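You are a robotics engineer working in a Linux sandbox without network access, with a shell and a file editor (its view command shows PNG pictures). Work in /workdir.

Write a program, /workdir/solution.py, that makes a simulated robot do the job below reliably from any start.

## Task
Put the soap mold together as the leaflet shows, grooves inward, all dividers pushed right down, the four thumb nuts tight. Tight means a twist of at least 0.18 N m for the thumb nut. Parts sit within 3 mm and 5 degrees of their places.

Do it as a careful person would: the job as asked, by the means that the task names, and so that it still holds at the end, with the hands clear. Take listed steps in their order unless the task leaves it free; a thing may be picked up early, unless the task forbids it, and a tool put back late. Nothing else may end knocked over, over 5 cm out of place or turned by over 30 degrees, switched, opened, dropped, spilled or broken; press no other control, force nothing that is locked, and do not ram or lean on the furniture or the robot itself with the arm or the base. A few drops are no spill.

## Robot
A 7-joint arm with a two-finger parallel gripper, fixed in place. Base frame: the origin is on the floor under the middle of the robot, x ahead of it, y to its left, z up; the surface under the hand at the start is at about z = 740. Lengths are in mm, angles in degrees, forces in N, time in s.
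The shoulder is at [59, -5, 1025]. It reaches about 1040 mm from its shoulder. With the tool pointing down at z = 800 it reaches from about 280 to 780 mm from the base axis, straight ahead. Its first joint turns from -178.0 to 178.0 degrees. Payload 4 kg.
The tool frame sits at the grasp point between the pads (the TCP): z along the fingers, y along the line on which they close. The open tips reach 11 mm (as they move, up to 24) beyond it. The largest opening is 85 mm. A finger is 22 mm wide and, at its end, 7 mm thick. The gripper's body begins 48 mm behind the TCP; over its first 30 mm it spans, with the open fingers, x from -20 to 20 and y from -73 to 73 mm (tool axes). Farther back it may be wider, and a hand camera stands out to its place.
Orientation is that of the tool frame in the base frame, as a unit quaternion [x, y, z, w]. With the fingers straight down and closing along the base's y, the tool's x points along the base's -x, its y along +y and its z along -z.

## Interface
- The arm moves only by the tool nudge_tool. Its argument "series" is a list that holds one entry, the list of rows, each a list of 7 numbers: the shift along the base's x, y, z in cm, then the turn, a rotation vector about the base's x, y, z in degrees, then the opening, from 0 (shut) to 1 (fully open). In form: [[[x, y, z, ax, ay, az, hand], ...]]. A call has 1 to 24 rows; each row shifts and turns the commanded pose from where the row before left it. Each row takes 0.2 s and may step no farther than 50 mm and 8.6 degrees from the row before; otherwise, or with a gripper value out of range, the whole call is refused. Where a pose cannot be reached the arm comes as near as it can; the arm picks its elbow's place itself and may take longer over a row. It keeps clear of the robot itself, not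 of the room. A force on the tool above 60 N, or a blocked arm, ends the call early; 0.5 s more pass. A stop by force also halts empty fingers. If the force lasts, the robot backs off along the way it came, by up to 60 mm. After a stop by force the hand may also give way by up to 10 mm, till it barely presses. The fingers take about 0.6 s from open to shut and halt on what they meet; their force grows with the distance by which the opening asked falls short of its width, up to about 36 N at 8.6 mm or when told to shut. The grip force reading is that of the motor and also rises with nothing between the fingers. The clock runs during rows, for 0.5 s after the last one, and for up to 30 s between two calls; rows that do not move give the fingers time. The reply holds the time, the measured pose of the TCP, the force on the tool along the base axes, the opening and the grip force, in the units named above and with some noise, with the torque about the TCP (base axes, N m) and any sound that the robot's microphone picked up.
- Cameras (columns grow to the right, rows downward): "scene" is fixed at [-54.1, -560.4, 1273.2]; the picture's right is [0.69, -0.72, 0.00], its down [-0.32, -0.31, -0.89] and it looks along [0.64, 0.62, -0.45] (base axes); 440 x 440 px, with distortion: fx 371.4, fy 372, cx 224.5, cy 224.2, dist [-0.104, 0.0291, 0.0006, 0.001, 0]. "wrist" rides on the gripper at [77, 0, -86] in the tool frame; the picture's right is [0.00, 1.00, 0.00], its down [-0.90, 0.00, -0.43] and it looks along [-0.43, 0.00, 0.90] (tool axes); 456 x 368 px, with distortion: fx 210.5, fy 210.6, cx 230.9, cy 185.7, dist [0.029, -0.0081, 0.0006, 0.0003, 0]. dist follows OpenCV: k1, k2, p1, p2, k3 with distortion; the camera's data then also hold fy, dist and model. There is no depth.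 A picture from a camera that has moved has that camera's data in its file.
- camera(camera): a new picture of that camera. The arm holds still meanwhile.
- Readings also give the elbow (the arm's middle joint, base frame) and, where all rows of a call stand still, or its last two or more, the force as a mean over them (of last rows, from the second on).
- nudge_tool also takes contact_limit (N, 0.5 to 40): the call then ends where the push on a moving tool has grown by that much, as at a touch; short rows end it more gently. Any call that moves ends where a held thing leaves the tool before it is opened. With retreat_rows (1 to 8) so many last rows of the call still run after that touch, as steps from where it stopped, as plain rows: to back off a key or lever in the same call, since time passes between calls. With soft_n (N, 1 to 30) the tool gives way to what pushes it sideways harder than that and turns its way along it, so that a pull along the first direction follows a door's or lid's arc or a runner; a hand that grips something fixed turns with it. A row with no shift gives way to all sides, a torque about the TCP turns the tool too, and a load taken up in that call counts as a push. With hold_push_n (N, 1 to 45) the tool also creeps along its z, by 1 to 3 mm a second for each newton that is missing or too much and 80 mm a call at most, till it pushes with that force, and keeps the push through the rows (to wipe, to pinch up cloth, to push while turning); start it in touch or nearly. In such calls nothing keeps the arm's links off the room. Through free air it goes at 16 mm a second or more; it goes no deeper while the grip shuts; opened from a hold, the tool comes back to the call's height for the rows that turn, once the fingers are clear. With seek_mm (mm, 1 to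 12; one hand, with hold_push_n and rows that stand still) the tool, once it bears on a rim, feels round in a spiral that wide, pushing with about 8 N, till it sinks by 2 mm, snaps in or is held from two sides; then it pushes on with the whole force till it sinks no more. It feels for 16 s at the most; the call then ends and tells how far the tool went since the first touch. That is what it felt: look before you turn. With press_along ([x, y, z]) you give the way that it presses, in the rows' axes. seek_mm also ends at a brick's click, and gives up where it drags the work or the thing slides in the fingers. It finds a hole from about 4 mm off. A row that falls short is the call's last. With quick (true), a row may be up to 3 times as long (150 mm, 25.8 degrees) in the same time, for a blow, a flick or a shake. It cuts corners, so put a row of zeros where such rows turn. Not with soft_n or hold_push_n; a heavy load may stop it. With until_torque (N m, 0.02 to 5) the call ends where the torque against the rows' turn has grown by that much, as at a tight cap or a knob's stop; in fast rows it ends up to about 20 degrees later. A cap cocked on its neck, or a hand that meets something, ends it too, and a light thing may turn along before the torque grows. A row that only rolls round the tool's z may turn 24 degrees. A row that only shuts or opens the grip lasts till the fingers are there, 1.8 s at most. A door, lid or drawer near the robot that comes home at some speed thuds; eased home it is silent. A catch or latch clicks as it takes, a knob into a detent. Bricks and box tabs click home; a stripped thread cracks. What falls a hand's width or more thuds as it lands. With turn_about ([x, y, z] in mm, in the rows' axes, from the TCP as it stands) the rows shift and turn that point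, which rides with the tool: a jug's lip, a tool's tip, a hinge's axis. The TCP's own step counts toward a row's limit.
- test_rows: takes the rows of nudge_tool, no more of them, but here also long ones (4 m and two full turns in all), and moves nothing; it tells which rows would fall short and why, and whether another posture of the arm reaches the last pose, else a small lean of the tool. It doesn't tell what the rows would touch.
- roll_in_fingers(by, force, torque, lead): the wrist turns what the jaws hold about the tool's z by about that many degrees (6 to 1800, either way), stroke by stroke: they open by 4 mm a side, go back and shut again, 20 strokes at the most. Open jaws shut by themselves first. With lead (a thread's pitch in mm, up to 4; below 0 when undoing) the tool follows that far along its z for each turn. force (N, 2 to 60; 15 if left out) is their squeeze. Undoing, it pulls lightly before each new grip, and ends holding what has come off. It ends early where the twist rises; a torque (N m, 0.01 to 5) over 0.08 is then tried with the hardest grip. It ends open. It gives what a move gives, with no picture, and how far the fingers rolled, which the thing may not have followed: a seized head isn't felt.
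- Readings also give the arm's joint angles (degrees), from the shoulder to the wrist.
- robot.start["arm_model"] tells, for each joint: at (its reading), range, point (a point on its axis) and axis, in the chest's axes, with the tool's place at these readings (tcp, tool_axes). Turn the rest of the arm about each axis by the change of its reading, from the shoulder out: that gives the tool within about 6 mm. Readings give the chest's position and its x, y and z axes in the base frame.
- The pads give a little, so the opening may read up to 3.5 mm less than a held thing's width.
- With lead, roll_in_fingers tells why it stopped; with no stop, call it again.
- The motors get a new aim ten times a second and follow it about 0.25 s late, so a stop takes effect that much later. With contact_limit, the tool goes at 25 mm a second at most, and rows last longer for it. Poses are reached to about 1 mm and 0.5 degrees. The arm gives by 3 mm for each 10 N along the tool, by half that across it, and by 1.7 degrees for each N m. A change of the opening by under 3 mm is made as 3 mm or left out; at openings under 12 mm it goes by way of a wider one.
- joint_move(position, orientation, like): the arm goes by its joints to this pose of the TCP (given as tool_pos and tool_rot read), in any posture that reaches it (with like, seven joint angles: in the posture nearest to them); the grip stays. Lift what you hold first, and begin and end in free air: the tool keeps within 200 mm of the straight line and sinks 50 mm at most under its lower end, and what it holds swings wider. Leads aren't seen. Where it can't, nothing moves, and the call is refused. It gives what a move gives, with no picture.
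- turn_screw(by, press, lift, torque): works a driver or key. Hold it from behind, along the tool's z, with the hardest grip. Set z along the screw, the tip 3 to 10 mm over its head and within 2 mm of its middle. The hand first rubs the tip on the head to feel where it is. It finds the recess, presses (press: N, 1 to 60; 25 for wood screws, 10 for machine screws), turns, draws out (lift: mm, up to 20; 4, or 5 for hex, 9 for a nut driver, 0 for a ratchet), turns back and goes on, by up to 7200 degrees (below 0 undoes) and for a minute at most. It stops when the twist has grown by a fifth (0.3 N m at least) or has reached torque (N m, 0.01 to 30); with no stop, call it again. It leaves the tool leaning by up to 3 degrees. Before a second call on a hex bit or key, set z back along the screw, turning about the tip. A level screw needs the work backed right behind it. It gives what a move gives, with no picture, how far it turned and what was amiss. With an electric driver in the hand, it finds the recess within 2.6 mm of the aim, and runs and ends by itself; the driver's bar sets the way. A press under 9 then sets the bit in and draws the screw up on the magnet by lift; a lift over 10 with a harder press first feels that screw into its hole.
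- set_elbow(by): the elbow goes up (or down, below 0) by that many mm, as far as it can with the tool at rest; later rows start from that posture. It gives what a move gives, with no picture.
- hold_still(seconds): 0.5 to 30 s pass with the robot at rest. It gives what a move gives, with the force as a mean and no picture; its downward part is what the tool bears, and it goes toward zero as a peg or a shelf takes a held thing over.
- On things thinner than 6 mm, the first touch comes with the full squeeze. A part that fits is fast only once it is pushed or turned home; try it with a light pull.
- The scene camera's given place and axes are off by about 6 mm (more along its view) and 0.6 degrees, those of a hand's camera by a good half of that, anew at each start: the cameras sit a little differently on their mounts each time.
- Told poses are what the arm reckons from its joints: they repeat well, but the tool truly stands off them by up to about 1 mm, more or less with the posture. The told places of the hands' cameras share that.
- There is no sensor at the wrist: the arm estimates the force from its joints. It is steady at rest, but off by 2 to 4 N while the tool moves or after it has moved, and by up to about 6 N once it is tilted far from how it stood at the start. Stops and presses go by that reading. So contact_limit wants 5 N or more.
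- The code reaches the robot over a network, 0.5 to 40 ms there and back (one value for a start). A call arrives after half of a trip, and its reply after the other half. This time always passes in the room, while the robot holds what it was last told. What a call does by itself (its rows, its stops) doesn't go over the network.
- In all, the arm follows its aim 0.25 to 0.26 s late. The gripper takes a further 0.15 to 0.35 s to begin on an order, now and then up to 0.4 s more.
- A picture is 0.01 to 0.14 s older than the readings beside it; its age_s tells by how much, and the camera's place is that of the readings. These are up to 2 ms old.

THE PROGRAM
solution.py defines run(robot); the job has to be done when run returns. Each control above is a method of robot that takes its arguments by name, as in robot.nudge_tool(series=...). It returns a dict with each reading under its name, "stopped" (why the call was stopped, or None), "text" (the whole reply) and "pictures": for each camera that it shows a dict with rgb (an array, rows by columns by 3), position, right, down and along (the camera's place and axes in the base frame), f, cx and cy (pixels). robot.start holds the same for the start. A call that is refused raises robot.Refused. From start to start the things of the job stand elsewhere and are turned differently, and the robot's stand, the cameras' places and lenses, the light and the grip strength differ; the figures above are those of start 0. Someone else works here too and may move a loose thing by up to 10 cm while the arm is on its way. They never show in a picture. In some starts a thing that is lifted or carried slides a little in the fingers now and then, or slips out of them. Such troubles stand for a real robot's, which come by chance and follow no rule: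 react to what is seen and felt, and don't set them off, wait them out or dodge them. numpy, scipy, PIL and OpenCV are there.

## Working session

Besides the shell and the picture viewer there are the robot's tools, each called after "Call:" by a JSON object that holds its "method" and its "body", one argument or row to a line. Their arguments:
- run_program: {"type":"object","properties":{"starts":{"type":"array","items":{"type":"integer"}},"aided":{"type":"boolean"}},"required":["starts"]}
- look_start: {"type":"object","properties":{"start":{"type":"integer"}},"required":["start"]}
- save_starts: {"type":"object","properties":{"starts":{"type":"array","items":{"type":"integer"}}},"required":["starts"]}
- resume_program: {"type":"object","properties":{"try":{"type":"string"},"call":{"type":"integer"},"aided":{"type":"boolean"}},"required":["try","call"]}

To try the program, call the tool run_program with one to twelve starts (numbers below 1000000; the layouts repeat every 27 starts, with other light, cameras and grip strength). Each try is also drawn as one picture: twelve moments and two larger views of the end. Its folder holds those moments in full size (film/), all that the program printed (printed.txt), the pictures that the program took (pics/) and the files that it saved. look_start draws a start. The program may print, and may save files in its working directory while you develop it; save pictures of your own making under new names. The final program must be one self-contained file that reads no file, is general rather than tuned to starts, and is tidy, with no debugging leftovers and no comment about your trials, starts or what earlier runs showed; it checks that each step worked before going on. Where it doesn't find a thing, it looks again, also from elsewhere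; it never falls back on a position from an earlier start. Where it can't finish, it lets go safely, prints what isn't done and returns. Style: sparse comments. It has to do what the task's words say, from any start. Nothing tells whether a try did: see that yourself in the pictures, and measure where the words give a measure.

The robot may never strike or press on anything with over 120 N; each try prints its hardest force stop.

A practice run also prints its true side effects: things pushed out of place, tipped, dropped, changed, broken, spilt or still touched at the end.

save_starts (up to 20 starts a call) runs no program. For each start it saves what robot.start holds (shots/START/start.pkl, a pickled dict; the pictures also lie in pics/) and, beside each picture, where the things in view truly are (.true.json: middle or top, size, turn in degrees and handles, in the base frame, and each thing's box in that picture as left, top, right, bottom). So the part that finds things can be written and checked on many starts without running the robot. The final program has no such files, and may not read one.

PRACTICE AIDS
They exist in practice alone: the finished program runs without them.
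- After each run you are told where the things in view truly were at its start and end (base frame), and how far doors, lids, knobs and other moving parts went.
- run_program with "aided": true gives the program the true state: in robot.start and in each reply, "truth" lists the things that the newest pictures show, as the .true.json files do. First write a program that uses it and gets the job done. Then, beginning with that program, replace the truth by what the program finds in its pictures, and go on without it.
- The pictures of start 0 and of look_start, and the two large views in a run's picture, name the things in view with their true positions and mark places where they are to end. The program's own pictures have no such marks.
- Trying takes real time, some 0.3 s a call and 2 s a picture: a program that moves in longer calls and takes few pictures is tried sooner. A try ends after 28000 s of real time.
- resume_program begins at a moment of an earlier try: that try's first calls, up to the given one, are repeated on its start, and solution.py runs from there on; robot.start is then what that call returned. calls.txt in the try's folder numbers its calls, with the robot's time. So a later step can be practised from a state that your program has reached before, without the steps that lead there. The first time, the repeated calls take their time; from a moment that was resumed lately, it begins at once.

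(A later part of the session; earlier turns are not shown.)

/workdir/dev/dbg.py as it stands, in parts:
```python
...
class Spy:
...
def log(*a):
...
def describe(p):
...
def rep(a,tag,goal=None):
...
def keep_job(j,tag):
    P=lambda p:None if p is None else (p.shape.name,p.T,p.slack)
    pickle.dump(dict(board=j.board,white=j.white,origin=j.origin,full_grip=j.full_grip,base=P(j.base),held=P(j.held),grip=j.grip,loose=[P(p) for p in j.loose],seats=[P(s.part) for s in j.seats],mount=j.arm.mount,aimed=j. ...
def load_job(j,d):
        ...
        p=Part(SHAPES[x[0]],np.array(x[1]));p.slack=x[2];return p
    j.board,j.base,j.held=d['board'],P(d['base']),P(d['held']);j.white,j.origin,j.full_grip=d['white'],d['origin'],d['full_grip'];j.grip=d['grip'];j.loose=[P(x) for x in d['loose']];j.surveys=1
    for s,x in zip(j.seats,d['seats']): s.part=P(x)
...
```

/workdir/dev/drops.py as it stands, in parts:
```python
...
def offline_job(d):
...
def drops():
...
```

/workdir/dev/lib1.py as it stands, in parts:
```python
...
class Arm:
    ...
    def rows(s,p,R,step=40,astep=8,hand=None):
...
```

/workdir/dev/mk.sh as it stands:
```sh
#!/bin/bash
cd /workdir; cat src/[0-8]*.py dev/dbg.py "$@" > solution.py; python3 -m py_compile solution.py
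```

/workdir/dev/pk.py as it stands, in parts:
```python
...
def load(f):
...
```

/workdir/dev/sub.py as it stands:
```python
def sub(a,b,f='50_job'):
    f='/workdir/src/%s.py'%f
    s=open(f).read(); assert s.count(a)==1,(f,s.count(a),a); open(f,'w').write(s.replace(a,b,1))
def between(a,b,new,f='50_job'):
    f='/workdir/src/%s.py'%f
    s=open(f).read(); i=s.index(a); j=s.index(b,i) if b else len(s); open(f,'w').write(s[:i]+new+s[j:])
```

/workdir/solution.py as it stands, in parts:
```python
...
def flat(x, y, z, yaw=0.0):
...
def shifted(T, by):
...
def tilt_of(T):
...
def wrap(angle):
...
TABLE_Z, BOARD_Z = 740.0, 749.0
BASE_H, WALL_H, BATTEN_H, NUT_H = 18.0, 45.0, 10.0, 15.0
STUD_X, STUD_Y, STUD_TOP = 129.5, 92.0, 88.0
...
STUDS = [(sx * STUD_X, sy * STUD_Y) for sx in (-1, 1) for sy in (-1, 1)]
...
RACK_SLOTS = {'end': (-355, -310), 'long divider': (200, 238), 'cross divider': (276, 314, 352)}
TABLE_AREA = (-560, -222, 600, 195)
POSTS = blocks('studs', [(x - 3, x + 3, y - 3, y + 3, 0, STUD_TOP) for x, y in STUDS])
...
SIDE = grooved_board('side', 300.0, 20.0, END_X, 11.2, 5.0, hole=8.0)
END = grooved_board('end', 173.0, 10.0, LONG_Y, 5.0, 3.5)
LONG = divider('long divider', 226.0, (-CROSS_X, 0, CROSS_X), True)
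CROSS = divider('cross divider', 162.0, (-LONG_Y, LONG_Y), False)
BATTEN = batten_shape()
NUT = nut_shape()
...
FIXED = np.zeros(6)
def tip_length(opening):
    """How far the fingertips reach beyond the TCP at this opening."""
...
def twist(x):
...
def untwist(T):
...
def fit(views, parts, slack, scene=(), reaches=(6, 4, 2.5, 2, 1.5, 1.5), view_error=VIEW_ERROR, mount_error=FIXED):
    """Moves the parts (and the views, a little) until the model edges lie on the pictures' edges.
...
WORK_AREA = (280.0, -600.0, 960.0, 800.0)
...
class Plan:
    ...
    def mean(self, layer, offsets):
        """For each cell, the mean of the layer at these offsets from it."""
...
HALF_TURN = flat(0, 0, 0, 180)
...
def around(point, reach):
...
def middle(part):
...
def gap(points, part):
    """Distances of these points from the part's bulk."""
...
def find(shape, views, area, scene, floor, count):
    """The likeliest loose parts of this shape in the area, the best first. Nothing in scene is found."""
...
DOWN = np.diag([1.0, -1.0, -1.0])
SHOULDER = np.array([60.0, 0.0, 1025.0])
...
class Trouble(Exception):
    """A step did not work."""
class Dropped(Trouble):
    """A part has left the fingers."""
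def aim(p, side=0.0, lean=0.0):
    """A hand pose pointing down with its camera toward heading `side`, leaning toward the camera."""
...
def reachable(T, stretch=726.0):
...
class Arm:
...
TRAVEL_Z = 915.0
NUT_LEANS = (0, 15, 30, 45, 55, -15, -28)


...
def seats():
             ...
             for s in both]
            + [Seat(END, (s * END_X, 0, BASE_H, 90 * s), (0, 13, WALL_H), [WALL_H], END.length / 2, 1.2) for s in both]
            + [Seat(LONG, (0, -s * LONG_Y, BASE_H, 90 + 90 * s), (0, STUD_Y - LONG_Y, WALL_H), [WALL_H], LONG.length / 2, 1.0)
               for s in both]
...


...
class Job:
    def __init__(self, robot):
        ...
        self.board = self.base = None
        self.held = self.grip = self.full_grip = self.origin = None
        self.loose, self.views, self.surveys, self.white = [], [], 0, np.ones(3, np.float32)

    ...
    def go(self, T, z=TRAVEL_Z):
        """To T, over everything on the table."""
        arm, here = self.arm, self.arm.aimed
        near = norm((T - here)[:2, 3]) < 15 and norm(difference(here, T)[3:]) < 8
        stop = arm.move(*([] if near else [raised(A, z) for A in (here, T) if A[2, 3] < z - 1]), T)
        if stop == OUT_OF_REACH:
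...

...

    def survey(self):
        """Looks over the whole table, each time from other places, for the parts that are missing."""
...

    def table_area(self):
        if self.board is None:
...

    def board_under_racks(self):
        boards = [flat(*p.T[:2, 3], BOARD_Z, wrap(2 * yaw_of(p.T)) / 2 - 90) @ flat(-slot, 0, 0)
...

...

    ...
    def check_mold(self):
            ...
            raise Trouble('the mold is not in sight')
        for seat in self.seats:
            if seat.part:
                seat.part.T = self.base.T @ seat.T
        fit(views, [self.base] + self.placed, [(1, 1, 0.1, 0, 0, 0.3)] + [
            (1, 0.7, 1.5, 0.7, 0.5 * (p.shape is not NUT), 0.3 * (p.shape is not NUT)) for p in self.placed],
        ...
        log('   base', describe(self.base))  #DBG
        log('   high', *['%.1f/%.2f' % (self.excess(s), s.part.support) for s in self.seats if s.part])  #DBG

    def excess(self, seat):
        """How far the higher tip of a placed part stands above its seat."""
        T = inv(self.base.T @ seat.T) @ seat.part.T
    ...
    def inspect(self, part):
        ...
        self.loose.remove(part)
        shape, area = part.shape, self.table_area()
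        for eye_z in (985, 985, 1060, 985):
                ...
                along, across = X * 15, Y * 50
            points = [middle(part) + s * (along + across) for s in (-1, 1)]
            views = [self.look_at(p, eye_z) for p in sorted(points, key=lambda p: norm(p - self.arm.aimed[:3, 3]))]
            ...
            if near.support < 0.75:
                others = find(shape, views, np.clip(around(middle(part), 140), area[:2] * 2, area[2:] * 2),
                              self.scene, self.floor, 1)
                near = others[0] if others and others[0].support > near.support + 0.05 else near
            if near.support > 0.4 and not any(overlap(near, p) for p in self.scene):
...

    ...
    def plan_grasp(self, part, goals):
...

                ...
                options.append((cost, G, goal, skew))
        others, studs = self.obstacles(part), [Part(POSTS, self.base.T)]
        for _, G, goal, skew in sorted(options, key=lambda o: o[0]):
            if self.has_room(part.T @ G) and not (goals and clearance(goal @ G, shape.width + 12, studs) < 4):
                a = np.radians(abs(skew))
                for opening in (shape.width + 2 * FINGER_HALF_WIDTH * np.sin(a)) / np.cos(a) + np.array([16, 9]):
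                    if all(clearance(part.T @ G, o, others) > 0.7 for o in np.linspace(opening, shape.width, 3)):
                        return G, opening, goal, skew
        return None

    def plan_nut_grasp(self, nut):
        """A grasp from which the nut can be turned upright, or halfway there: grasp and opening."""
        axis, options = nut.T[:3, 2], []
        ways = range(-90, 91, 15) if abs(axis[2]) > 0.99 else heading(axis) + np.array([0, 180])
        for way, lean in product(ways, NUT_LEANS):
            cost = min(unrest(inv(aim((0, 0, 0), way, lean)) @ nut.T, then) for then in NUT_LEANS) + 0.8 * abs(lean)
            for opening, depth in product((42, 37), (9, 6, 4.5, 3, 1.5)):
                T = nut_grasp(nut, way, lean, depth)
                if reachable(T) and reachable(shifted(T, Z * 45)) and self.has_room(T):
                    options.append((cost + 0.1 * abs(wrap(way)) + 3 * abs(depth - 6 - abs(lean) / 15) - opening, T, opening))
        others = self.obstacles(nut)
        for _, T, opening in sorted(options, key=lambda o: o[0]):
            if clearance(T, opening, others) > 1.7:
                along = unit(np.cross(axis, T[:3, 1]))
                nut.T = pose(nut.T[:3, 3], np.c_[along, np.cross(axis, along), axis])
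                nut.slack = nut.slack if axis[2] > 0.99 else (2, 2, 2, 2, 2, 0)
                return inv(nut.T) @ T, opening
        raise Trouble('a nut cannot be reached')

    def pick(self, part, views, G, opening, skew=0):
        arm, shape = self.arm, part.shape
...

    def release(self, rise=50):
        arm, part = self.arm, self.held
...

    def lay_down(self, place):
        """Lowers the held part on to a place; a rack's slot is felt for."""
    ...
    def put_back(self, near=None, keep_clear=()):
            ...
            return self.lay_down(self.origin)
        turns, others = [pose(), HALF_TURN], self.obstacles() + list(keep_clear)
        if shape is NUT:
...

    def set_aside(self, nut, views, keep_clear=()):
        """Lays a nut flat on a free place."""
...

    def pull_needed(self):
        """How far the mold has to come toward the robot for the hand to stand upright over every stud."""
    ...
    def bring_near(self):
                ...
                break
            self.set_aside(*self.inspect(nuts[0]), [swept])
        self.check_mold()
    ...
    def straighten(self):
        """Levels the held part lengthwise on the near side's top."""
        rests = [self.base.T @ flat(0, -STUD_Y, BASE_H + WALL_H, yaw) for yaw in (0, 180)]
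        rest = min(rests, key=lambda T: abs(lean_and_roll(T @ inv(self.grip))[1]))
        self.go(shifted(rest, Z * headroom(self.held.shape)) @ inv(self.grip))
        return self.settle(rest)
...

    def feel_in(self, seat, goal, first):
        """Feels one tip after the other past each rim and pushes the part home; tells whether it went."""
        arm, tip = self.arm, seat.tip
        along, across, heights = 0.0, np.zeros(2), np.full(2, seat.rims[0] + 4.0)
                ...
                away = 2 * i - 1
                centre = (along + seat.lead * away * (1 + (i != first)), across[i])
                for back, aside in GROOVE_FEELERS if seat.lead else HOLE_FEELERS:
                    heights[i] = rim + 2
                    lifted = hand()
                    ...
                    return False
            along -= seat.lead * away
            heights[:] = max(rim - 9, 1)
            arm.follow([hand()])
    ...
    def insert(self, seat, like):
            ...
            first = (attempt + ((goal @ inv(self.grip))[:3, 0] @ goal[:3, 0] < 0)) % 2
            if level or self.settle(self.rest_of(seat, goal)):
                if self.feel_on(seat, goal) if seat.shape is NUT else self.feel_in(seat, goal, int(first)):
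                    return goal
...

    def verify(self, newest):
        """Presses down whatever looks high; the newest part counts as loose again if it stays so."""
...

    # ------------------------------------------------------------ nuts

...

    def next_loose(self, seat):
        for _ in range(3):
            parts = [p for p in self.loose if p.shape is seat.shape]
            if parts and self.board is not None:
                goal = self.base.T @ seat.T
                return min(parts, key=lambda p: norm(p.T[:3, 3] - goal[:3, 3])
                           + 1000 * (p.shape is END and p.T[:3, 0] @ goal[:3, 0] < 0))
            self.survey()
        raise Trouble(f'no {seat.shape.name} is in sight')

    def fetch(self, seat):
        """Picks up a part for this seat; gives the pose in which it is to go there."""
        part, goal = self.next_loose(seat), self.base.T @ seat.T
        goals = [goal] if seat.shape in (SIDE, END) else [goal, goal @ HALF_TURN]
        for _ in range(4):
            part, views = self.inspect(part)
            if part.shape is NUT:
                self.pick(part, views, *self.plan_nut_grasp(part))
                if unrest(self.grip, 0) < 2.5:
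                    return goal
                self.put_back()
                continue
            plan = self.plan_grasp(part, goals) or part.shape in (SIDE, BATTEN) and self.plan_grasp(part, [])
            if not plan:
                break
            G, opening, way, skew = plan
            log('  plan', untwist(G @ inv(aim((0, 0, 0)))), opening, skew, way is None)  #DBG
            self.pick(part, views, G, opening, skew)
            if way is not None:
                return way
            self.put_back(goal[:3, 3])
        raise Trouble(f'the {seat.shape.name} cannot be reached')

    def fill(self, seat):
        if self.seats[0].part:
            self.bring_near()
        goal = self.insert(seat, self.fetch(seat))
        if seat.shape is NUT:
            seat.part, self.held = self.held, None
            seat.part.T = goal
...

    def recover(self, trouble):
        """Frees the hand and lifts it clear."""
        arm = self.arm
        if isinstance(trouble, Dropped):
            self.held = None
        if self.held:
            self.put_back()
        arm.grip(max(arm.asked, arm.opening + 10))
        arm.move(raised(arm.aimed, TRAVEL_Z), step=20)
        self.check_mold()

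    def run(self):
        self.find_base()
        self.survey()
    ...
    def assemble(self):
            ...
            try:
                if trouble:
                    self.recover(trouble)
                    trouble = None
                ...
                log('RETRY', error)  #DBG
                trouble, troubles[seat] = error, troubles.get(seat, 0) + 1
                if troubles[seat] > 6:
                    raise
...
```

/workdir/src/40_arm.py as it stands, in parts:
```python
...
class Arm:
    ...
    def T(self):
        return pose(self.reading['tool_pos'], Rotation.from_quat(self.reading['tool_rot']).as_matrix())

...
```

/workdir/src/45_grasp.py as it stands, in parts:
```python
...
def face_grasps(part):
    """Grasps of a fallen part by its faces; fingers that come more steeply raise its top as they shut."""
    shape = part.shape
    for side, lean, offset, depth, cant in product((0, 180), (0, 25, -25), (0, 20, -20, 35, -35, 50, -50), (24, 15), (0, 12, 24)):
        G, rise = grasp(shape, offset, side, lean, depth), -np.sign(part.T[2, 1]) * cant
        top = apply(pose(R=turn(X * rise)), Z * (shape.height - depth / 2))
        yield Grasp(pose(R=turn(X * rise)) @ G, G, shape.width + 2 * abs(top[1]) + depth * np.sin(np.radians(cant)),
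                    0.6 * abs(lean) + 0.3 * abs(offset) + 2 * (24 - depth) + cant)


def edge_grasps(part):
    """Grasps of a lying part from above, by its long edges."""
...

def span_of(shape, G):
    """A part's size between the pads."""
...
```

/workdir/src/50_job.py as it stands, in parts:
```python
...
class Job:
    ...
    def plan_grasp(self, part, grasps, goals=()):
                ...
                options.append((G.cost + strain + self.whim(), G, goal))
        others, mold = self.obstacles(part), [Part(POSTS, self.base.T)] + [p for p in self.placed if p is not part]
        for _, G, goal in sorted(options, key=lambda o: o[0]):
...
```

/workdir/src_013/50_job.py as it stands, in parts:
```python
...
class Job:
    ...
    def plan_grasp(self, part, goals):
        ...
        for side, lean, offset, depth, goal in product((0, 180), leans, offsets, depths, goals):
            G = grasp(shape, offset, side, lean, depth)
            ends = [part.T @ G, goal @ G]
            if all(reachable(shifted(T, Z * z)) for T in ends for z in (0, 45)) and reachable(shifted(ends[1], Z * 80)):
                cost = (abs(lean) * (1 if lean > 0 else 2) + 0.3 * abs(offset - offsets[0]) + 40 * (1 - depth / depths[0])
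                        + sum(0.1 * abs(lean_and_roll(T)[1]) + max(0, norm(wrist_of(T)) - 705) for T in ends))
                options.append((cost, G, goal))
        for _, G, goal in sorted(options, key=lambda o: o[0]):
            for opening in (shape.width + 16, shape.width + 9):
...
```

```bash
cd /workdir && cat > /tmp/g4.py <<'EOF'
exec(open('/workdir/dev/drops.py').read())
for run in sorted(glob.glob('runs/017_*'))[int(sys.argv[1])::2]:
  for k in (1,2,4,6,8):
    f=sorted(glob.glob(run+'/job_%d_*.pkl'%k))[0]
    j=offline_job(pickle.load(open(f,'rb')));shape=j.seats[k].shape
    j.loose.remove(j.next_loose(j.seats[k]))
    p=Part(shape,pose(R=turn(X*90)));t0=time.time()
    out=[]
    for T in islice(j.perches(p),3):
        G=j.plan_grasp(Part(shape,T),face_grasps(Part(shape,T)))[0];L=inv(j.base.T)@T
        l,r=lean_and_roll(T@G.hand)
        out.append('[yaw %.0f x %.0f: lean %.0f roll %.0f off %.0f cost %.0f]'%(yaw_of(L),apply(L,Z*22.5)[0],norm(l),r,G.hand[0,3],G.cost))
    print(run[14:],k,shape.name[:4],np.round(j.base.T[:2,3]),*out,'%.1fs'%(time.time()-t0),flush=True)
EOF
(python3 /tmp/g4.py 0 > /tmp/o0 & python3 /tmp/g4.py 1 > /tmp/o1; wait); cat /tmp/o0 /tmp/o1
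```

```text
13 1 side [623.  56.] [yaw 60 x 80: lean 78 roll 15 off -35 cost 22] [yaw 60 x 40: lean 78 roll 11 off -35 cost 22] [yaw 60 x 0: lean 90 roll -20 off -41 cost 26] 0.7s
13 2 end [607.  56.] [yaw 60 x 80: lean 78 roll 17 off -35 cost 22] [yaw 60 x 40: lean 66 roll 9 off -20 cost 30] [yaw 60 x 0: lean 66 roll 4 off -20 cost 30] 0.9s
13 4 long [606.  56.] [yaw 60 x 80: lean 90 roll 19 off -50 cost 15] [yaw 60 x 40: lean 66 roll 9 off -35 cost 34] [yaw 60 x -0: lean 66 roll 4 off -35 cost 34] 1.0s
13 6 cros [607.  56.] [yaw 60 x 80: lean 90 roll 18 off -35 cost 10] [yaw 60 x 40: lean 66 roll 9 off -35 cost 34] [yaw 60 x -0: lean 66 roll 4 off -35 cost 34] 1.0s
13 8 cros [606.  56.] [yaw 60 x 80: lean 90 roll 18 off -35 cost 10] [yaw 60 x 40: lean 66 roll 9 off -35 cost 34] [yaw 60 x -0: lean 66 roll 4 off -35 cost 34] 1.1s
16 1 side [701.  96.] [yaw 60 x 80: lean 78 roll 5 off -35 cost 22] [yaw 60 x 40: lean 78 roll 0 off -35 cost 22] [yaw 60 x 0: lean 78 roll -5 off -50 cost 27] 0.7s
16 2 end [634.  96.] [yaw 60 x 80: lean 90 roll 12 off -35 cost 10] [yaw 60 x 40: lean 90 roll -20 off -41 cost 26] [yaw 60 x 0: lean 90 roll -29 off -41 cost 26] 0.6s
16 4 long [633.  97.] [yaw 60 x 80: lean 90 roll 13 off -50 cost 15] [yaw 60 x 40: lean 90 roll -20 off -41 cost 26] [yaw 60 x 0: lean 90 roll -29 off -41 cost 26] 0.7s
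16 6 cros [635.  97.] [yaw 60 x 80: lean 90 roll 12 off -50 cost 15] [yaw 60 x 40: lean 90 roll -20 off -41 cost 26] [yaw 60 x 0: lean 90 roll -30 off -41 cost 26] 0.7s
16 8 cros [633.  97.] [yaw 60 x 80: lean 90 roll 12 off -50 cost 15] [yaw 60 x 40: lean 90 roll -20 off -41 cost 26] [yaw 60 x 0: lean 90 roll -30 off -41 cost 26] 0.8s
19 1 side [601.  96.] [yaw 60 x 80: lean 78 roll 14 off -35 cost 22] [yaw 60 x 40: lean 78 roll 9 off -35 cost 22] [yaw 60 x 0: lean 78 roll 3 off -50 cost 27] 0.6s
19 2 end [601.  96.] [yaw 60 x 80: lean 78 roll 14 off -35 cost 22] [yaw 60 x 40: lean 66 roll 5 off -20 cost 30] [yaw 60 x 0: lean 66 roll -1 off -20 cost 30] 0.8s
19 4 long [600.  96.] [yaw 60 x 80: lean 78 roll 14 off -35 cost 22] [yaw 60 x 40: lean 66 roll 5 off -35 cost 34] [yaw 60 x 0: lean 66 roll -1 off -35 cost 34] 1.0s
19 6 cros [601.  96.] [yaw 60 x 80: lean 78 roll 14 off -35 cost 22] [yaw 60 x 40: lean 66 roll 5 off -35 cost 34] [yaw 60 x 0: lean 66 roll -1 off -35 cost 34] 1.1s
19 8 cros [599.  97.] [yaw 60 x 80: lean 78 roll 14 off -35 cost 22] [yaw 60 x 40: lean 66 roll 5 off -35 cost 34] [yaw 60 x 0: lean 66 roll -1 off -35 cost 34] 1.3s
20 1 side [702. 145.] [yaw 60 x 80: lean 78 roll -1 off -35 cost 22] [yaw 60 x 40: lean 78 roll -6 off -35 cost 22] [yaw 60 x 0: lean 78 roll -12 off -50 cost 27] 0.7s
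20 2 end [615. 146.] [yaw 60 x 80: lean 90 roll 8 off -35 cost 10] [yaw 60 x 40: lean 66 roll -4 off -35 cost 34] [yaw 60 x 0: lean 66 roll -11 off -35 cost 34] 0.7s
20 4 long [615. 145.] [yaw 60 x 80: lean 90 roll 8 off -35 cost 10] [yaw 60 x 40: lean 66 roll -3 off -35 cost 34] [yaw 60 x 0: lean 66 roll -10 off -35 cost 34] 0.8s
20 6 cros [616. 145.] [yaw 60 x 80: lean 90 roll 8 off -35 cost 10] [yaw 60 x 40: lean 66 roll -3 off -35 cost 34] [yaw 60 x 0: lean 66 roll -10 off -35 cost 34] 0.9s
14 1 side [600.  46.] [yaw 60 x 80: lean 78 roll 19 off -35 cost 22] [yaw 60 x 40: lean 78 roll 15 off -35 cost 22] [yaw 60 x 0: lean 78 roll 11 off -50 cost 27] 0.7s
14 2 end [601.  46.] [yaw 60 x 80: lean 78 roll 19 off -35 cost 22] [yaw 60 x 40: lean 66 roll 11 off -20 cost 30] [yaw 60 x -0: lean 66 roll 6 off -20 cost 30] 0.8s
14 4 long [601.  46.] [yaw 60 x 80: lean 78 roll 19 off -35 cost 22] [yaw 60 x 40: lean 66 roll 12 off -35 cost 34] [yaw 60 x 0: lean 66 roll 6 off -35 cost 34] 1.1s
14 6 cros [601.  45.] [yaw 60 x 80: lean 90 roll 20 off -35 cost 10] [yaw 60 x 40: lean 66 roll 12 off -35 cost 34] [yaw 60 x 0: lean 66 roll 7 off -35 cost 34] 1.0s
14 8 cros [602.  45.] [yaw 60 x 80: lean 90 roll 20 off -35 cost 10] [yaw 60 x 40: lean 66 roll 12 off -35 cost 34] [yaw 60 x 0: lean 66 roll 7 off -35 cost 34] 1.1s
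18 1 side [619. 122.] [yaw 60 x 80: lean 78 roll 7 off -35 cost 22] [yaw 60 x 40: lean 78 roll 1 off -35 cost 22] [yaw 60 x 0: lean 78 roll -6 off -50 cost 27] 0.7s
18 2 end [604. 122.] [yaw 60 x 80: lean 78 roll 8 off -35 cost 22] [yaw 60 x 40: lean 66 roll -2 off -20 cost 30] [yaw 60 x 0: lean 66 roll -9 off -20 cost 30] 0.8s
18 4 long [605. 122.] [yaw 60 x 80: lean 78 roll 8 off -35 cost 22] [yaw 60 x 40: lean 66 roll -3 off -35 cost 34] [yaw 60 x 0: lean 66 roll -10 off -35 cost 34] 1.0s
18 6 cros [605. 122.] [yaw 60 x 80: lean 78 roll 8 off -35 cost 22] [yaw 60 x 40: lean 66 roll -3 off -35 cost 34] [yaw 60 x 0: lean 66 roll -10 off -35 cost 34] 1.0sTraceback (most recent call last):
  File "/tmp/g4.py", line 6, in <module>
    j.loose.remove(j.next_loose(j.seats[k]))
                   ~~~~~~~~~~~~^^^^^^^^^^^^
  File "src/50_job.py", line 763, in next_loose
    self.survey()
    ~~~~~~~~~~~^^
  File "src/50_job.py", line 162, in survey
    views.append(self.look_at(apply(anchor, (x + dx, y + dy, 20)), 1040))
                 ~~~~~~~~~~~~^^^^^^^^^^^^^^^^^^^^^^^^^^^^^^^^^^^^^^^^^^^
  File "src/50_job.py", line 106, in look_at
    self.go(vantage(point, eye_z, self.arm.mount))
    ~~~~~~~^^^^^^^^^^^^^^^^^^^^^^^^^^^^^^^^^^^^^^^
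  File "src/50_job.py", line 85, in go
    stop = arm.move(*([] if near else [raised(A, z) for A in (here, T) if A[2, 3] < z - 1]), T)
  File "src/40_arm.py", line 121, in move
    return self.follow(path[1:], **options)
           ~~~~~~~~~~~^^^^^^^^^^^^^^^^^^^^^
  File "src/40_arm.py", line 108, in follow
    self.reading = self.robot.nudge_tool(series=[rows], **options)
                   ^^^^^^^^^^^^^^^^^^^^^
AttributeError: 'FakeRobot' object has no attribute 'nudge_tool'
Traceback (most recent call last):
  File "/tmp/g4.py", line 6, in <module>
    j.loose.remove(j.next_loose(j.seats[k]))
                   ~~~~~~~~~~~~^^^^^^^^^^^^
  File "src/50_job.py", line 763, in next_loose
    self.survey()
    ~~~~~~~~~~~^^
  File "src/50_job.py", line 162, in survey
    views.append(self.look_at(apply(anchor, (x + dx, y + dy, 20)), 1040))
                 ~~~~~~~~~~~~^^^^^^^^^^^^^^^^^^^^^^^^^^^^^^^^^^^^^^^^^^^
  File "src/50_job.py", line 106, in look_at
    self.go(vantage(point, eye_z, self.arm.mount))
    ~~~~~~~^^^^^^^^^^^^^^^^^^^^^^^^^^^^^^^^^^^^^^^
  File "src/50_job.py", line 85, in go
    stop = arm.move(*([] if near else [raised(A, z) for A in (here, T) if A[2, 3] < z - 1]), T)
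  File "src/40_arm.py", line 121, in move
    return self.follow(path[1:], **options)
           ~~~~~~~~~~~^^^^^^^^^^^^^^^^^^^^^
  File "src/40_arm.py", line 108, in follow
    self.reading = self.robot.nudge_tool(series=[rows], **options)
                   ^^^^^^^^^^^^^^^^^^^^^
AttributeError: 'FakeRobot' object has no attribute 'nudge_tool'
```

```bash
cd /workdir && cat > /tmp/p2.py <<'EOF'
import sys;sys.path.insert(0,'/workdir/dev')
from sub import *
between("        G, rise = grasp(shape, offset, side, lean, depth), -np","def edge_grasps(",'''        G = grasp(shape, offset, side, lean, depth)
        yield Grasp(pose(R=turn(-X * np.copysign(cant, part.T[2, 1]))) @ G, G,
                    shape.width + 2 * shape.height * np.sin(np.radians(cant)),
                    0.6 * abs(lean) + 0.3 * abs(offset) + 2 * (24 - depth) + cant)


''','45_grasp')
sub('''def span_of(shape, G):''','''def laid_flat(part):
    """The part's pose on a level place, with the face up that is up now and its top toward -y."""
    shape = part.shape
    return pose(Z * shape.width / 2, turn(X * 90)) @ flat(0, 0, -shape.height / 2, 180 * (part.T[2, 1] < 0))


def span_of(shape, G):''','45_grasp')
sub("NUT_LEANS = (0, 15, 30, 45, 55, -15, -28)\n","NUT_LEANS, SKEWS = (0, 15, 30, 45, 55, -15, -28), (0, 15, -15, 28, -28, 40, -40)\n",'45_grasp')

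sub('''        arm, here = self.arm, self.arm.aimed
        near =''','''        arm, here = self.arm, self.arm.aimed
        z += 55 * max(abs(here[2, 1]), abs(T[2, 1]))
        near =''')

between("    def survey(self):","    def table_area(self",'''    def missing(self, shape):
        return sum(s.shape is shape and not s.part for s in self.seats) - sum(p.shape is shape for p in self.loose)

    def survey(self):
        """Looks over the whole table, each time from other places, for the parts that are missing."""
        anchor = flat(*apply(self.base.T, (0, -35, 0))[:2], BOARD_Z, -90) if self.board is None else self.board
        dx, dy = ((0, 0), (45, 60), (-45, -50), (0, 100))[self.surveys % 4]
        views = [] if self.surveys else self.views
        self.surveys += 1
        for x, y in ((215, 0), (410, 30), (110, -135), (-110, -135), (-235, -40), (-400, 30), (-260, 70)):
            views.append(self.look_at(apply(anchor, (x + dx, y + dy, 20)), 1040))
        if self.surveys > 1:
            views += self.mold_views()
        for shape in (END, LONG, CROSS, SIDE, BATTEN, NUT):
            if shape is SIDE and self.board is None:
                self.board = self.board_under_racks()
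                if self.board is None:
                    return
            if self.missing(shape) > 0:
                self.loose += find(shape, views, self.table_area(), self.scene, self.floor, self.missing(shape), self.surveys > 1)
        for p in self.loose:  #DBG
            log('  loose', describe(p))  #DBG

    def find_dropped(self, shape, point):
        views = [self.look_at(np.r_[point[:2] + offset, 770], 1030) for offset in ((0, -60), (50, 0), (0, 60), (-50, 0))]
        found = find(shape, views, self.table_area(point, 220), self.scene, self.floor, 1, True)
        self.loose += found
        log('  DROPPED', point, *map(describe, found))  #DBG

''')
between("    def table_area(self","    def board_under_racks(",'''    def table_area(self, point=SHOULDER, reach=1000):
        """The part of the table that lies within this reach of a point."""
        if self.board is None:
            return WORK_AREA
        corners = np.sort(apply(self.board, [(x, y, 0) for x in TABLE_AREA[::2] for y in TABLE_AREA[1::2]])[:, :2], axis=0)
        low, high = corners[:2].mean(0), corners[2:].mean(0)
        return np.clip(around(np.clip(point[:2], low, high), reach), [*low, *low], [*high, *high])

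''')
between("        shape, area = part.shape, self.table_area()","            points = [middle(part) + s",'''        shape = part.shape
        for eye_z in (985, 985, 1060, 985):
            along, across = (turn(Z * yaw_of(part.T)) * (0.15 * shape.length, 35, 0)).T[:2]
            if shape is NUT:
                along, across = X * 15, Y * 50
''')
sub('''                others = find(shape, views, np.clip(around(middle(part), 140), area[:2] * 2, area[2:] * 2),
                              self.scene, self.floor, 1)
''','''                others = find(shape, views, self.table_area(middle(part), 140), self.scene, self.floor, 1, fallen(part))
''')

between("        others, mold = self.obstacles(part), [Part(POSTS","    def plan_nut_grasp(",'''        others, studs = self.obstacles(part), [Part(POSTS, self.base.T)]
        for _, G, goal in sorted(options, key=lambda o: o[0]):
            hand, span = part.T @ G.hand, span_of(part.shape, G.squared)
            if goals and (clearance(goal @ G.squared, span + 12, studs) < 4 if goal[2, 2] > 0.5
                          else clearance(goal @ G.squared, span + 12, others) < 2):
                continue
            for opening in G.opening + np.array([16, 9]):
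                way = [(hand, o) for o in np.linspace(opening, span, 3)]
                if fallen(part):
                    out = way_out(part, hand)
                    way += [(shifted(hand, 22 * out), opening)] + [(shifted(hand, 45 * out + Z * z), max(opening, 50)) for z in (0, 40)]
                if all(clearance(T, o, others) > 0.7 for T, o in way):
                    return G._replace(opening=opening), goal
        return None, None

    def rack_places(self, shape):
        return [self.homes[shape], self.homes[shape] @ HALF_TURN] if shape in self.homes else []

    def perches(self, part):
        """Poses flat across the near side's top from which a part can be taken by its faces."""
        studs = apply(self.base.T, [(x, y, BASE_H + WALL_H + 2) for x, y in STUDS])
        for x, yaw in product((80, 40, 0), (60, -60, 90, -90)):
            perch = Part(part.shape, self.base.T @ flat(np.copysign(x, yaw), -STUD_Y, BASE_H + WALL_H, yaw) @ laid_flat(part))
            if gap(studs, perch).min() > 11 and self.plan_grasp(perch, face_grasps(perch), self.rack_places(part.shape))[0]:
                yield perch.T

''')
sub('''        """A grasp from which the nut can be turned upright, or halfway there: grasp and opening."""''','''        """A grasp from which the nut can be turned upright, or halfway there."""''')
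sub('''options.append((cost + 0.1 * abs(wrap(way)) + 3 * abs(depth - 6 - abs(lean) / 15) - opening, T, opening))''',
'''fit_cost = 0.1 * abs(wrap(way)) + 3 * abs(depth - 6 - abs(lean) / 15) - opening
                    options.append((cost + fit_cost + self.whim() / 3, T, opening))''')
sub('''                return inv(nut.T) @ T, opening
        raise Trouble('a nut cannot be reached')
''','''                return Grasp(inv(nut.T) @ T, inv(nut.T) @ T, opening, 0)
        return None
''')
between("    def pick(self","    def release(self",'''    def pick(self, part, views, G):
        arm, shape = self.arm, part.shape
        out, span = way_out(part, part.T @ G.hand), span_of(shape, G.squared)
        by_edges, exact = abs(G.squared[2, 1]) > 0.5, np.allclose(G.hand, G.squared) and not fallen(part)
        arm.asked = max(G.opening, 50)
        self.go(shifted(part.T @ G.hand, 45 * out))
        view, again = self.look(), Part(shape, part.T)
        fit([view], [again], (2, 2, 0.5, 0.2, 0.2, 0.5), [p for p in self.scene if p is not part], (4, 2.5, 1.5), FIXED)
        log('  above', describe(again))  #DBG
        if again.support < min(0.5, 0.6 * part.support) and not fallen(part):
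            raise Trouble(f'the {shape.name} is not where it was')
        fit(views + [view], [part], part.slack, self.scene, (3, 2, 1.5))
        part.T = arm.T @ inv(view.hand) @ part.T
        log('  found', describe(part))  #DBG
        arm.grip(G.opening)
        goal = part.T @ G.hand
        blocked = arm.move(shifted(goal, 36 * out), goal, step=12, contact_limit=12)
        if not blocked:
            if by_edges and arm.slide(-9 * out, step=3, contact_limit=6):
                arm.slide(1.5 * out)
            arm.grip(0)
        rep(arm, '  gripped', goal)  #DBG
        if blocked or not span - 4.2 < arm.opening < (span + 2.2 if exact else G.opening - 5):
            arm.grip(G.opening)
            arm.move(shifted(goal, 45 * out), step=15)
            raise Trouble(f'the fingers did not get hold of the {shape.name}')
        self.loose.remove(part)
        self.held, self.origin, self.full_grip, self.span = part, part.T, inv(G.squared), span
        if shape.name in RACK_SLOTS and not fallen(part) and part.T[2, 3] < BOARD_Z + 4:
            self.homes[shape] = flat(*part.T[:2, 3], BOARD_Z, yaw_of(part.T))
        # the pads square the part and set it in the middle; only in their plane is it as it was seen
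        self.grip = twist(untwist(inv(arm.T) @ goal) * (1, 0, 1, 0, 1, 0)) @ self.full_grip
        arm.slide(Z * 45, step=15)
        self.check_held()
        if fallen(part) and not by_edges:
            self.go(raised(flat(*part.T[:2, 3], TRAVEL_Z, yaw_of(part.T)) @ G.squared, 0))

    def check_held(self):
        if self.held and self.arm.opening < max(1.5, self.span - 5):
            raise Dropped('a part slipped out of the fingers')

''')
sub("self.held = self.grip = self.full_grip = self.origin = None","self.held = self.grip = self.full_grip = self.span = self.origin = None")
between("    def lay_down(self","        turns, others = [pose(), HALF_TURN]",'''    def lay_down(self, place, slot=None):
        """Lowers the held part on to a place, or feels it into a rack's slot."""
        arm, shape = self.arm, self.held.shape
        self.go(shifted(place, Z * headroom(shape)) @ inv(self.grip))
        if not (slot and self.feel_in(slot, place, 0)):
            arm.slide(-Z * (self.height_over(place) + 6), step=5, contact_limit=7)
        rep(arm, '  laid down', place @ inv(self.grip))  #DBG
        part = self.release(headroom(shape) + 6)
        part.T = place
        self.loose.append(part)

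    def handiest(self, places):
        """Of these poses for the held part, the one that suits the wrist best."""
        return min(places, key=lambda T: (not reachable(T @ inv(self.grip)), abs(lean_and_roll(T @ inv(self.grip))[1])))

    def put_back(self, near=None, keep_clear=()):
        """Frees the hand: the held part goes back to its rack, or on to a free place."""
        shape, near = self.held.shape, self.origin[:3, 3] if near is None else near
        if shape is not NUT and abs(self.grip[1, 2]) > 0.5:
            return self.lay_down(self.origin)
        if shape in self.homes:
            self.straighten()
            return self.lay_down(self.handiest(self.rack_places(shape)), Seat(shape, (0, 0, 0), None, [RAIL_H], 64))
''')
between("    def set_aside(self","    def pull_needed(",'''    def drag(self, part):
        """Draws a part that the fingers cannot get round toward where there is more room."""
        arm, others = self.arm, self.obstacles(part)
        ways = [turn(Z * (yaw_of(part.T) + a)) @ X * 30 for a in range(0, 360, 45)]
        way = max(ways, key=lambda w: np.min([gap(spine(part) + w, p) for p in others[1:] if p is not self.base], axis=0)
                  .clip(0, 50).mean() + self.whim() / 5)
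        column = middle(part) + Z * np.arange(30)[:, None]
        top = column[gap(column, part) < 1.5][-1]
        hands = [aim(top + Z * tip_length(0), side, lean) for side in range(-90, 91, 30) for lean in (0, 20, 40)]
        T = max(hands, key=lambda T: (reachable(shifted(T, Z * 30)), min(4, clearance(T, 0, others)), -tilt_of(T @ pose(R=DOWN))))
        arm.asked = 0.0
        self.go(shifted(T, Z * 30))
        log('  DRAG', describe(part), way)  #DBG
        if arm.move(shifted(T, -Z * 15), step=5, contact_limit=7):
            start = arm.T
            arm.slide(way - Z * 2, step=4, contact_limit=15)
            part.T = shifted(part.T, (arm.T - start)[:3, 3] * [1, 1, 0])
        arm.slide(Z * 50, step=15)
        self.check_mold()

    def ready(self, part, views, near=None, keep_clear=()):
        """Brings a part that cannot be taken as it lies one step nearer to standing freely."""
        shape, place = part.shape, None
        if shape is NUT:
            G = self.plan_nut_grasp(part)
        else:
            grasps = face_grasps(part) if fallen(part) and shape is not BATTEN else top_grasps(shape, SKEWS)
            G = self.plan_grasp(part, grasps, self.rack_places(shape))[0]
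        if not G and fallen(part) and shape is not BATTEN:
            places = (list(islice(self.perches(part), 3)) if self.seats[0].part else
                      [T @ laid_flat(part) for T in self.free_places(shape, middle(part), self.obstacles(part))[:60:4]])
            G, place = self.plan_grasp(part, edge_grasps(part), places) if places else (None, None)
        log('  READY', describe(part), G and (untwist(G.hand), G.opening, G.cost), place is not None)  #DBG
        if not G:
            return self.drag(part)
        self.pick(part, views, G)
        if place is None:
            self.put_back(near, keep_clear)
        else:
            self.lay_down(place)

''')
sub("self.set_aside(*self.inspect(nuts[0]), [swept])","self.ready(*self.inspect(nuts[0]), None, [swept])")
sub('''        rests = [self.base.T @ flat(0, -STUD_Y, BASE_H + WALL_H, yaw) for yaw in (0, 180)]
        rest = min(rests, key=lambda T: abs(lean_and_roll(T @ inv(self.grip))[1]))
''','''        rest = self.handiest([self.base.T @ flat(0, -STUD_Y, BASE_H + WALL_H, yaw) for yaw in (0, 180)])
''')
# leads
sub("END.length / 2, 1.2)","END.length / 2, 2.0)")
sub("LONG.length / 2, 1.0)","LONG.length / 2, 1.5)")
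sub('''    def feel_in(self, seat, goal, first):
        """Feels one tip after the other past each rim and pushes the part home; tells whether it went."""
''','''    def feel_in(self, seat, goal, first, shove=0.0):
        """Feels one tip after the other past each rim and pushes the part home; tells whether it went.

        Once the first tip is in its groove it is drawn against the bottom, by shove more than should be needed.
        """
''')
sub('''                centre = (along + seat.lead * away * (1 + (i != first)), across[i])
                for back, aside in GROOVE_FEELERS if seat.lead else HOLE_FEELERS:
''','''                centre = (along + away * (seat.lead if i == first else 2 * seat.lead + shove), across[i])
                for back, aside in GROOVE_FEELERS if seat.lead else HOLE_FEELERS[:None if rim == seat.rims[0] else 13]:
''')
sub("            along -= seat.lead * away\n","            along -= (seat.lead + shove / 2) * away\n")
sub("self.feel_in(seat, goal, int(first)):","self.feel_in(seat, goal, int(first), shove):")
sub("            if level or self.settle(self.rest_of(seat, goal)):\n","            shove = attempt * (seat.shape in (END, LONG))\n            if level or self.settle(self.rest_of(seat, goal)):\n")
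# groove backstop
sub('''        for seat in self.seats:
            if seat.part:
                seat.part.T = self.base.T @ seat.T
''','''        for seat in self.seats:
            if seat.part:
                seat.part.T = self.base.T @ seat.T
''')
sub('''for s in self.seats if s.part])  #DBG

    def excess''','''for s in self.seats if s.part])  #DBG
        return views

    def excess''')
between("    def verify(self","    # ------------------------------------------------------------ nuts",'''    def faces_out(self, part, views):
        """Whether a placed part fits the views better with its grooves on the other side."""
        rivals = [Part(part.shape, T) for T in ways_round(part)]
        for rival in rivals:
            fit(views, [rival], (1, 0.7, 1, 0.5, 0.3, 0.3), [p for p in self.scene if p is not part], (2.5, 1.5, 1.5), FIXED)
        log('   grooves %.2f %.2f' % (rivals[0].support, rivals[1].support))  #DBG
        return rivals[1].support > rivals[0].support

    def verify(self, newest):
        """Presses down whatever looks high; the newest part counts as loose again if it stays so or faces out."""
        views, part, fault = self.check_mold(), newest.part, None
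        for seat in self.seats:
            if seat.part and seat.shape is not NUT and (
                    self.excess(seat) > 2 or part.support < 0.5 if seat is newest else self.excess(seat) > 3.5):
                if self.press_down(seat) > 2 and seat is newest:
                    fault = 'is not right down'
        if part.shape in (SIDE, END) and self.faces_out(part, views) and self.faces_out(part, self.mold_views(110, 985)):
            part.T, fault = part.T @ HALF_TURN, 'has its grooves outward'
        if fault:
            self.loose.append(part)
            newest.part = None
            raise Trouble(f'the {part.shape.name} {fault}')

''')
between("    def next_loose(self","    def fill(self",'''    def next_loose(self, seat):
        """The part to take for this seat: first what lies on the mold, then what has fallen and can be raised."""
        goal = self.base.T @ seat.T

        def rank(part):
            clear = (np.abs(apply(inv(self.base.T), spine(part))[:, :2]) > (160, 115)).any(1).all()
            flipped = part.shape is END and part.T[:3, 0] @ goal[:3, 0] < 0
            return clear, fallen(part) != bool(self.seats[0].part), flipped, norm((part.T - goal)[:3, 3]) + 5 * self.whim()

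        for looks in range(4):
            parts = [p for p in self.loose if p.shape is seat.shape]
            if parts and self.board is not None and (looks or self.missing(seat.shape) <= 0):
                return min(parts, key=rank)
            if looks < 3:
                self.survey()
        raise Trouble(f'no {seat.shape.name} is in sight')

    def fetch(self, seat):
        """Picks up a part for this seat; gives the pose in which it is to go there."""
        part, goal = self.next_loose(seat), self.base.T @ seat.T
        for _ in range(6):
            part, views = self.inspect(part)
            if part.shape is NUT:
                G, way = self.plan_nut_grasp(part), goal
            else:
                G, way = self.plan_grasp(part, top_grasps(part.shape),
                                         [goal] if part.shape in (SIDE, END) else [goal, goal @ HALF_TURN])
            if not G:
                self.ready(part, views, goal[:3, 3])
                part = part if self.seats[0].part else self.next_loose(seat)
                continue
            log('  plan', untwist(G.hand @ inv(aim((0, 0, 0)))), G.opening)  #DBG
            self.pick(part, views, G)
            if part.shape is not NUT or unrest(self.grip, 0) < 2.5:
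                return way
            self.put_back()
        raise Trouble(f'the {seat.shape.name} cannot be taken')

''')
between("    def recover(self","    def run(self",'''    def recover(self, trouble):
        """Frees the hand, lifts it clear and looks for what has fallen."""
        arm, point = self.arm, self.arm.T[:3, 3]
        lost, self.held = (self.held, None) if isinstance(trouble, Dropped) else (None, self.held)
        if self.held:
            self.put_back()
        arm.grip(max(arm.asked, arm.opening + 10))
        arm.move(raised(arm.aimed, TRAVEL_Z), step=20)
        self.check_mold()
        if lost:
            self.find_dropped(lost.shape, point)

''')
sub('''            try:
                if trouble:''','''            self.attempt = troubles.get(seat, 0)
            try:
                if trouble:''')
sub('''                trouble, troubles[seat] = error, troubles.get(seat, 0) + 1
                if troubles[seat] > 6:''','''                trouble, troubles[seat] = error, self.attempt + 1
                if self.attempt > 6:''')
EOF
python3 /tmp/p2.py && sed -i "s/pickle.dump(dict(board=j.board,/pickle.dump(dict(homes={k.name:v for k,v in j.homes.items()},span=j.span,board=j.board,/; s/j.surveys=1$/j.surveys=1;j.span=d.get('span');j.homes={SHAPES[k]:v for k,v in d.get('homes',{}).items()}/" dev/dbg.py && dev/mk.sh && python3 /tmp/g3.py | head -8; python3 -m pyflakes solution.py 2>&1 | head
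```

```text
3 long  tilt 90/90 z 19 face - edge ok(lean 0 roll -28 x 0 o 61) 0.0s
6 cross tilt 91/93 z 23 face - edge ok(lean 2 roll -2 x 0 o 61) 0.1s
7 cross tilt 2/93 z 23 top ok(lean 2 roll 18 x 0 o 20) 0.0s
8 side tilt 89/90 z 10 face - edge ok(lean 30 roll -45 x 63 o 54) 0.2s
9 side tilt 90/90 z 11 face - edge ok(lean 0 roll -30 x 0 o 61) 0.1s
12 long  tilt 91/90 z 20 face - edge ok(lean 0 roll -37 x 0 o 61) 0.1s
14 cross tilt 87/86 z 22 face - edge ok(lean 2 roll -5 x 0 o 61) 0.2s
15 cross tilt 93/94 z 23 face - edge ok(lean 1 roll -12 x 0 o 61) 0.2s
python3.13: No module named pyflakesTraceback (most recent call last):
  File "/tmp/g3.py", line 13, in <module>
    print(s,'%.1fs'%(time.time()-t0),flush=True)
    ~~~~~^^^^^^^^^^^^^^^^^^^^^^^^^^^^^^^^^^^^^^^
BrokenPipeError: [Errno 32] Broken pipe
Exception ignored on flushing sys.stdout:
BrokenPipeError: [Errno 32] Broken pipe
```

```bash
cd /workdir && cat > dev/e12.py <<'EOF'

import random
def inject(job,rng,which):
    hover=job.hover
    def dropping(seat,like):
        i=job.seats.index(seat);arm=job.arm
        if i not in which: return hover(seat,like)
        which.remove(i)
        goal=job.aim_of(seat,like)
        T=shifted(job.rest_of(seat,goal),Z*headroom(seat.shape))@inv(job.grip)
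        path=[arm.aimed]
        for g in (raised(arm.aimed,TRAVEL_Z),raised(T,TRAVEL_Z)): path+=between(path[-1],g,45)
        n0=len(between(path[0],raised(arm.aimed,TRAVEL_Z),45));path=path[1:]
        k=rng.randint(min(n0,len(path)-2),max(len(path)-2,n0))
        arm.follow(path[:max(0,k-18)]);rows=[]
        for j,T in list(enumerate(path))[max(0,k-18):k+4]:
            row=np.round(difference(arm.aimed,T)/ROW_UNITS,2)
            arm.aimed=pose(arm.aimed[:3,3]+10*row[:3],turn(row[3:])@arm.aimed[:3,:3])
            rows.append([float(v) for v in (*row,(seat.shape.width+9)/85 if j>=k else 0)])
        arm.reading=arm.robot.nudge_tool(series=[rows]);arm.asked=seat.shape.width+9
        if arm.reading['stopped']: arm.aimed=arm.T
        log('INJECT',seat.shape.name,k,len(path))
        raise Dropped('injected')
    job.hover=dropping

class Enough(Exception): pass
def run(robot):
    robot=Spy(robot); job=Job(robot)
    rng=random.Random(int(sum(robot.start['tool_pos'])*10)+SEED)
    which=rng.sample(POOL,COUNT);inject(job,rng,which);last=max(which)
    fill=job.fill
    def stop(seat):
        if job.seats.index(seat)>last: raise Enough()
        fill(seat)
    job.fill=stop
    try: job.run()
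    except Enough: print('ok')
    except Trouble as e: log('TROUBLE',e);print('trouble',e)
EOF
echo "SEED,POOL,COUNT=1,list(range(9)),3" > /tmp/cfg.py; dev/mk.sh /tmp/cfg.py dev/e12.py; cp -r src src_021
```

```text
(no output)
```

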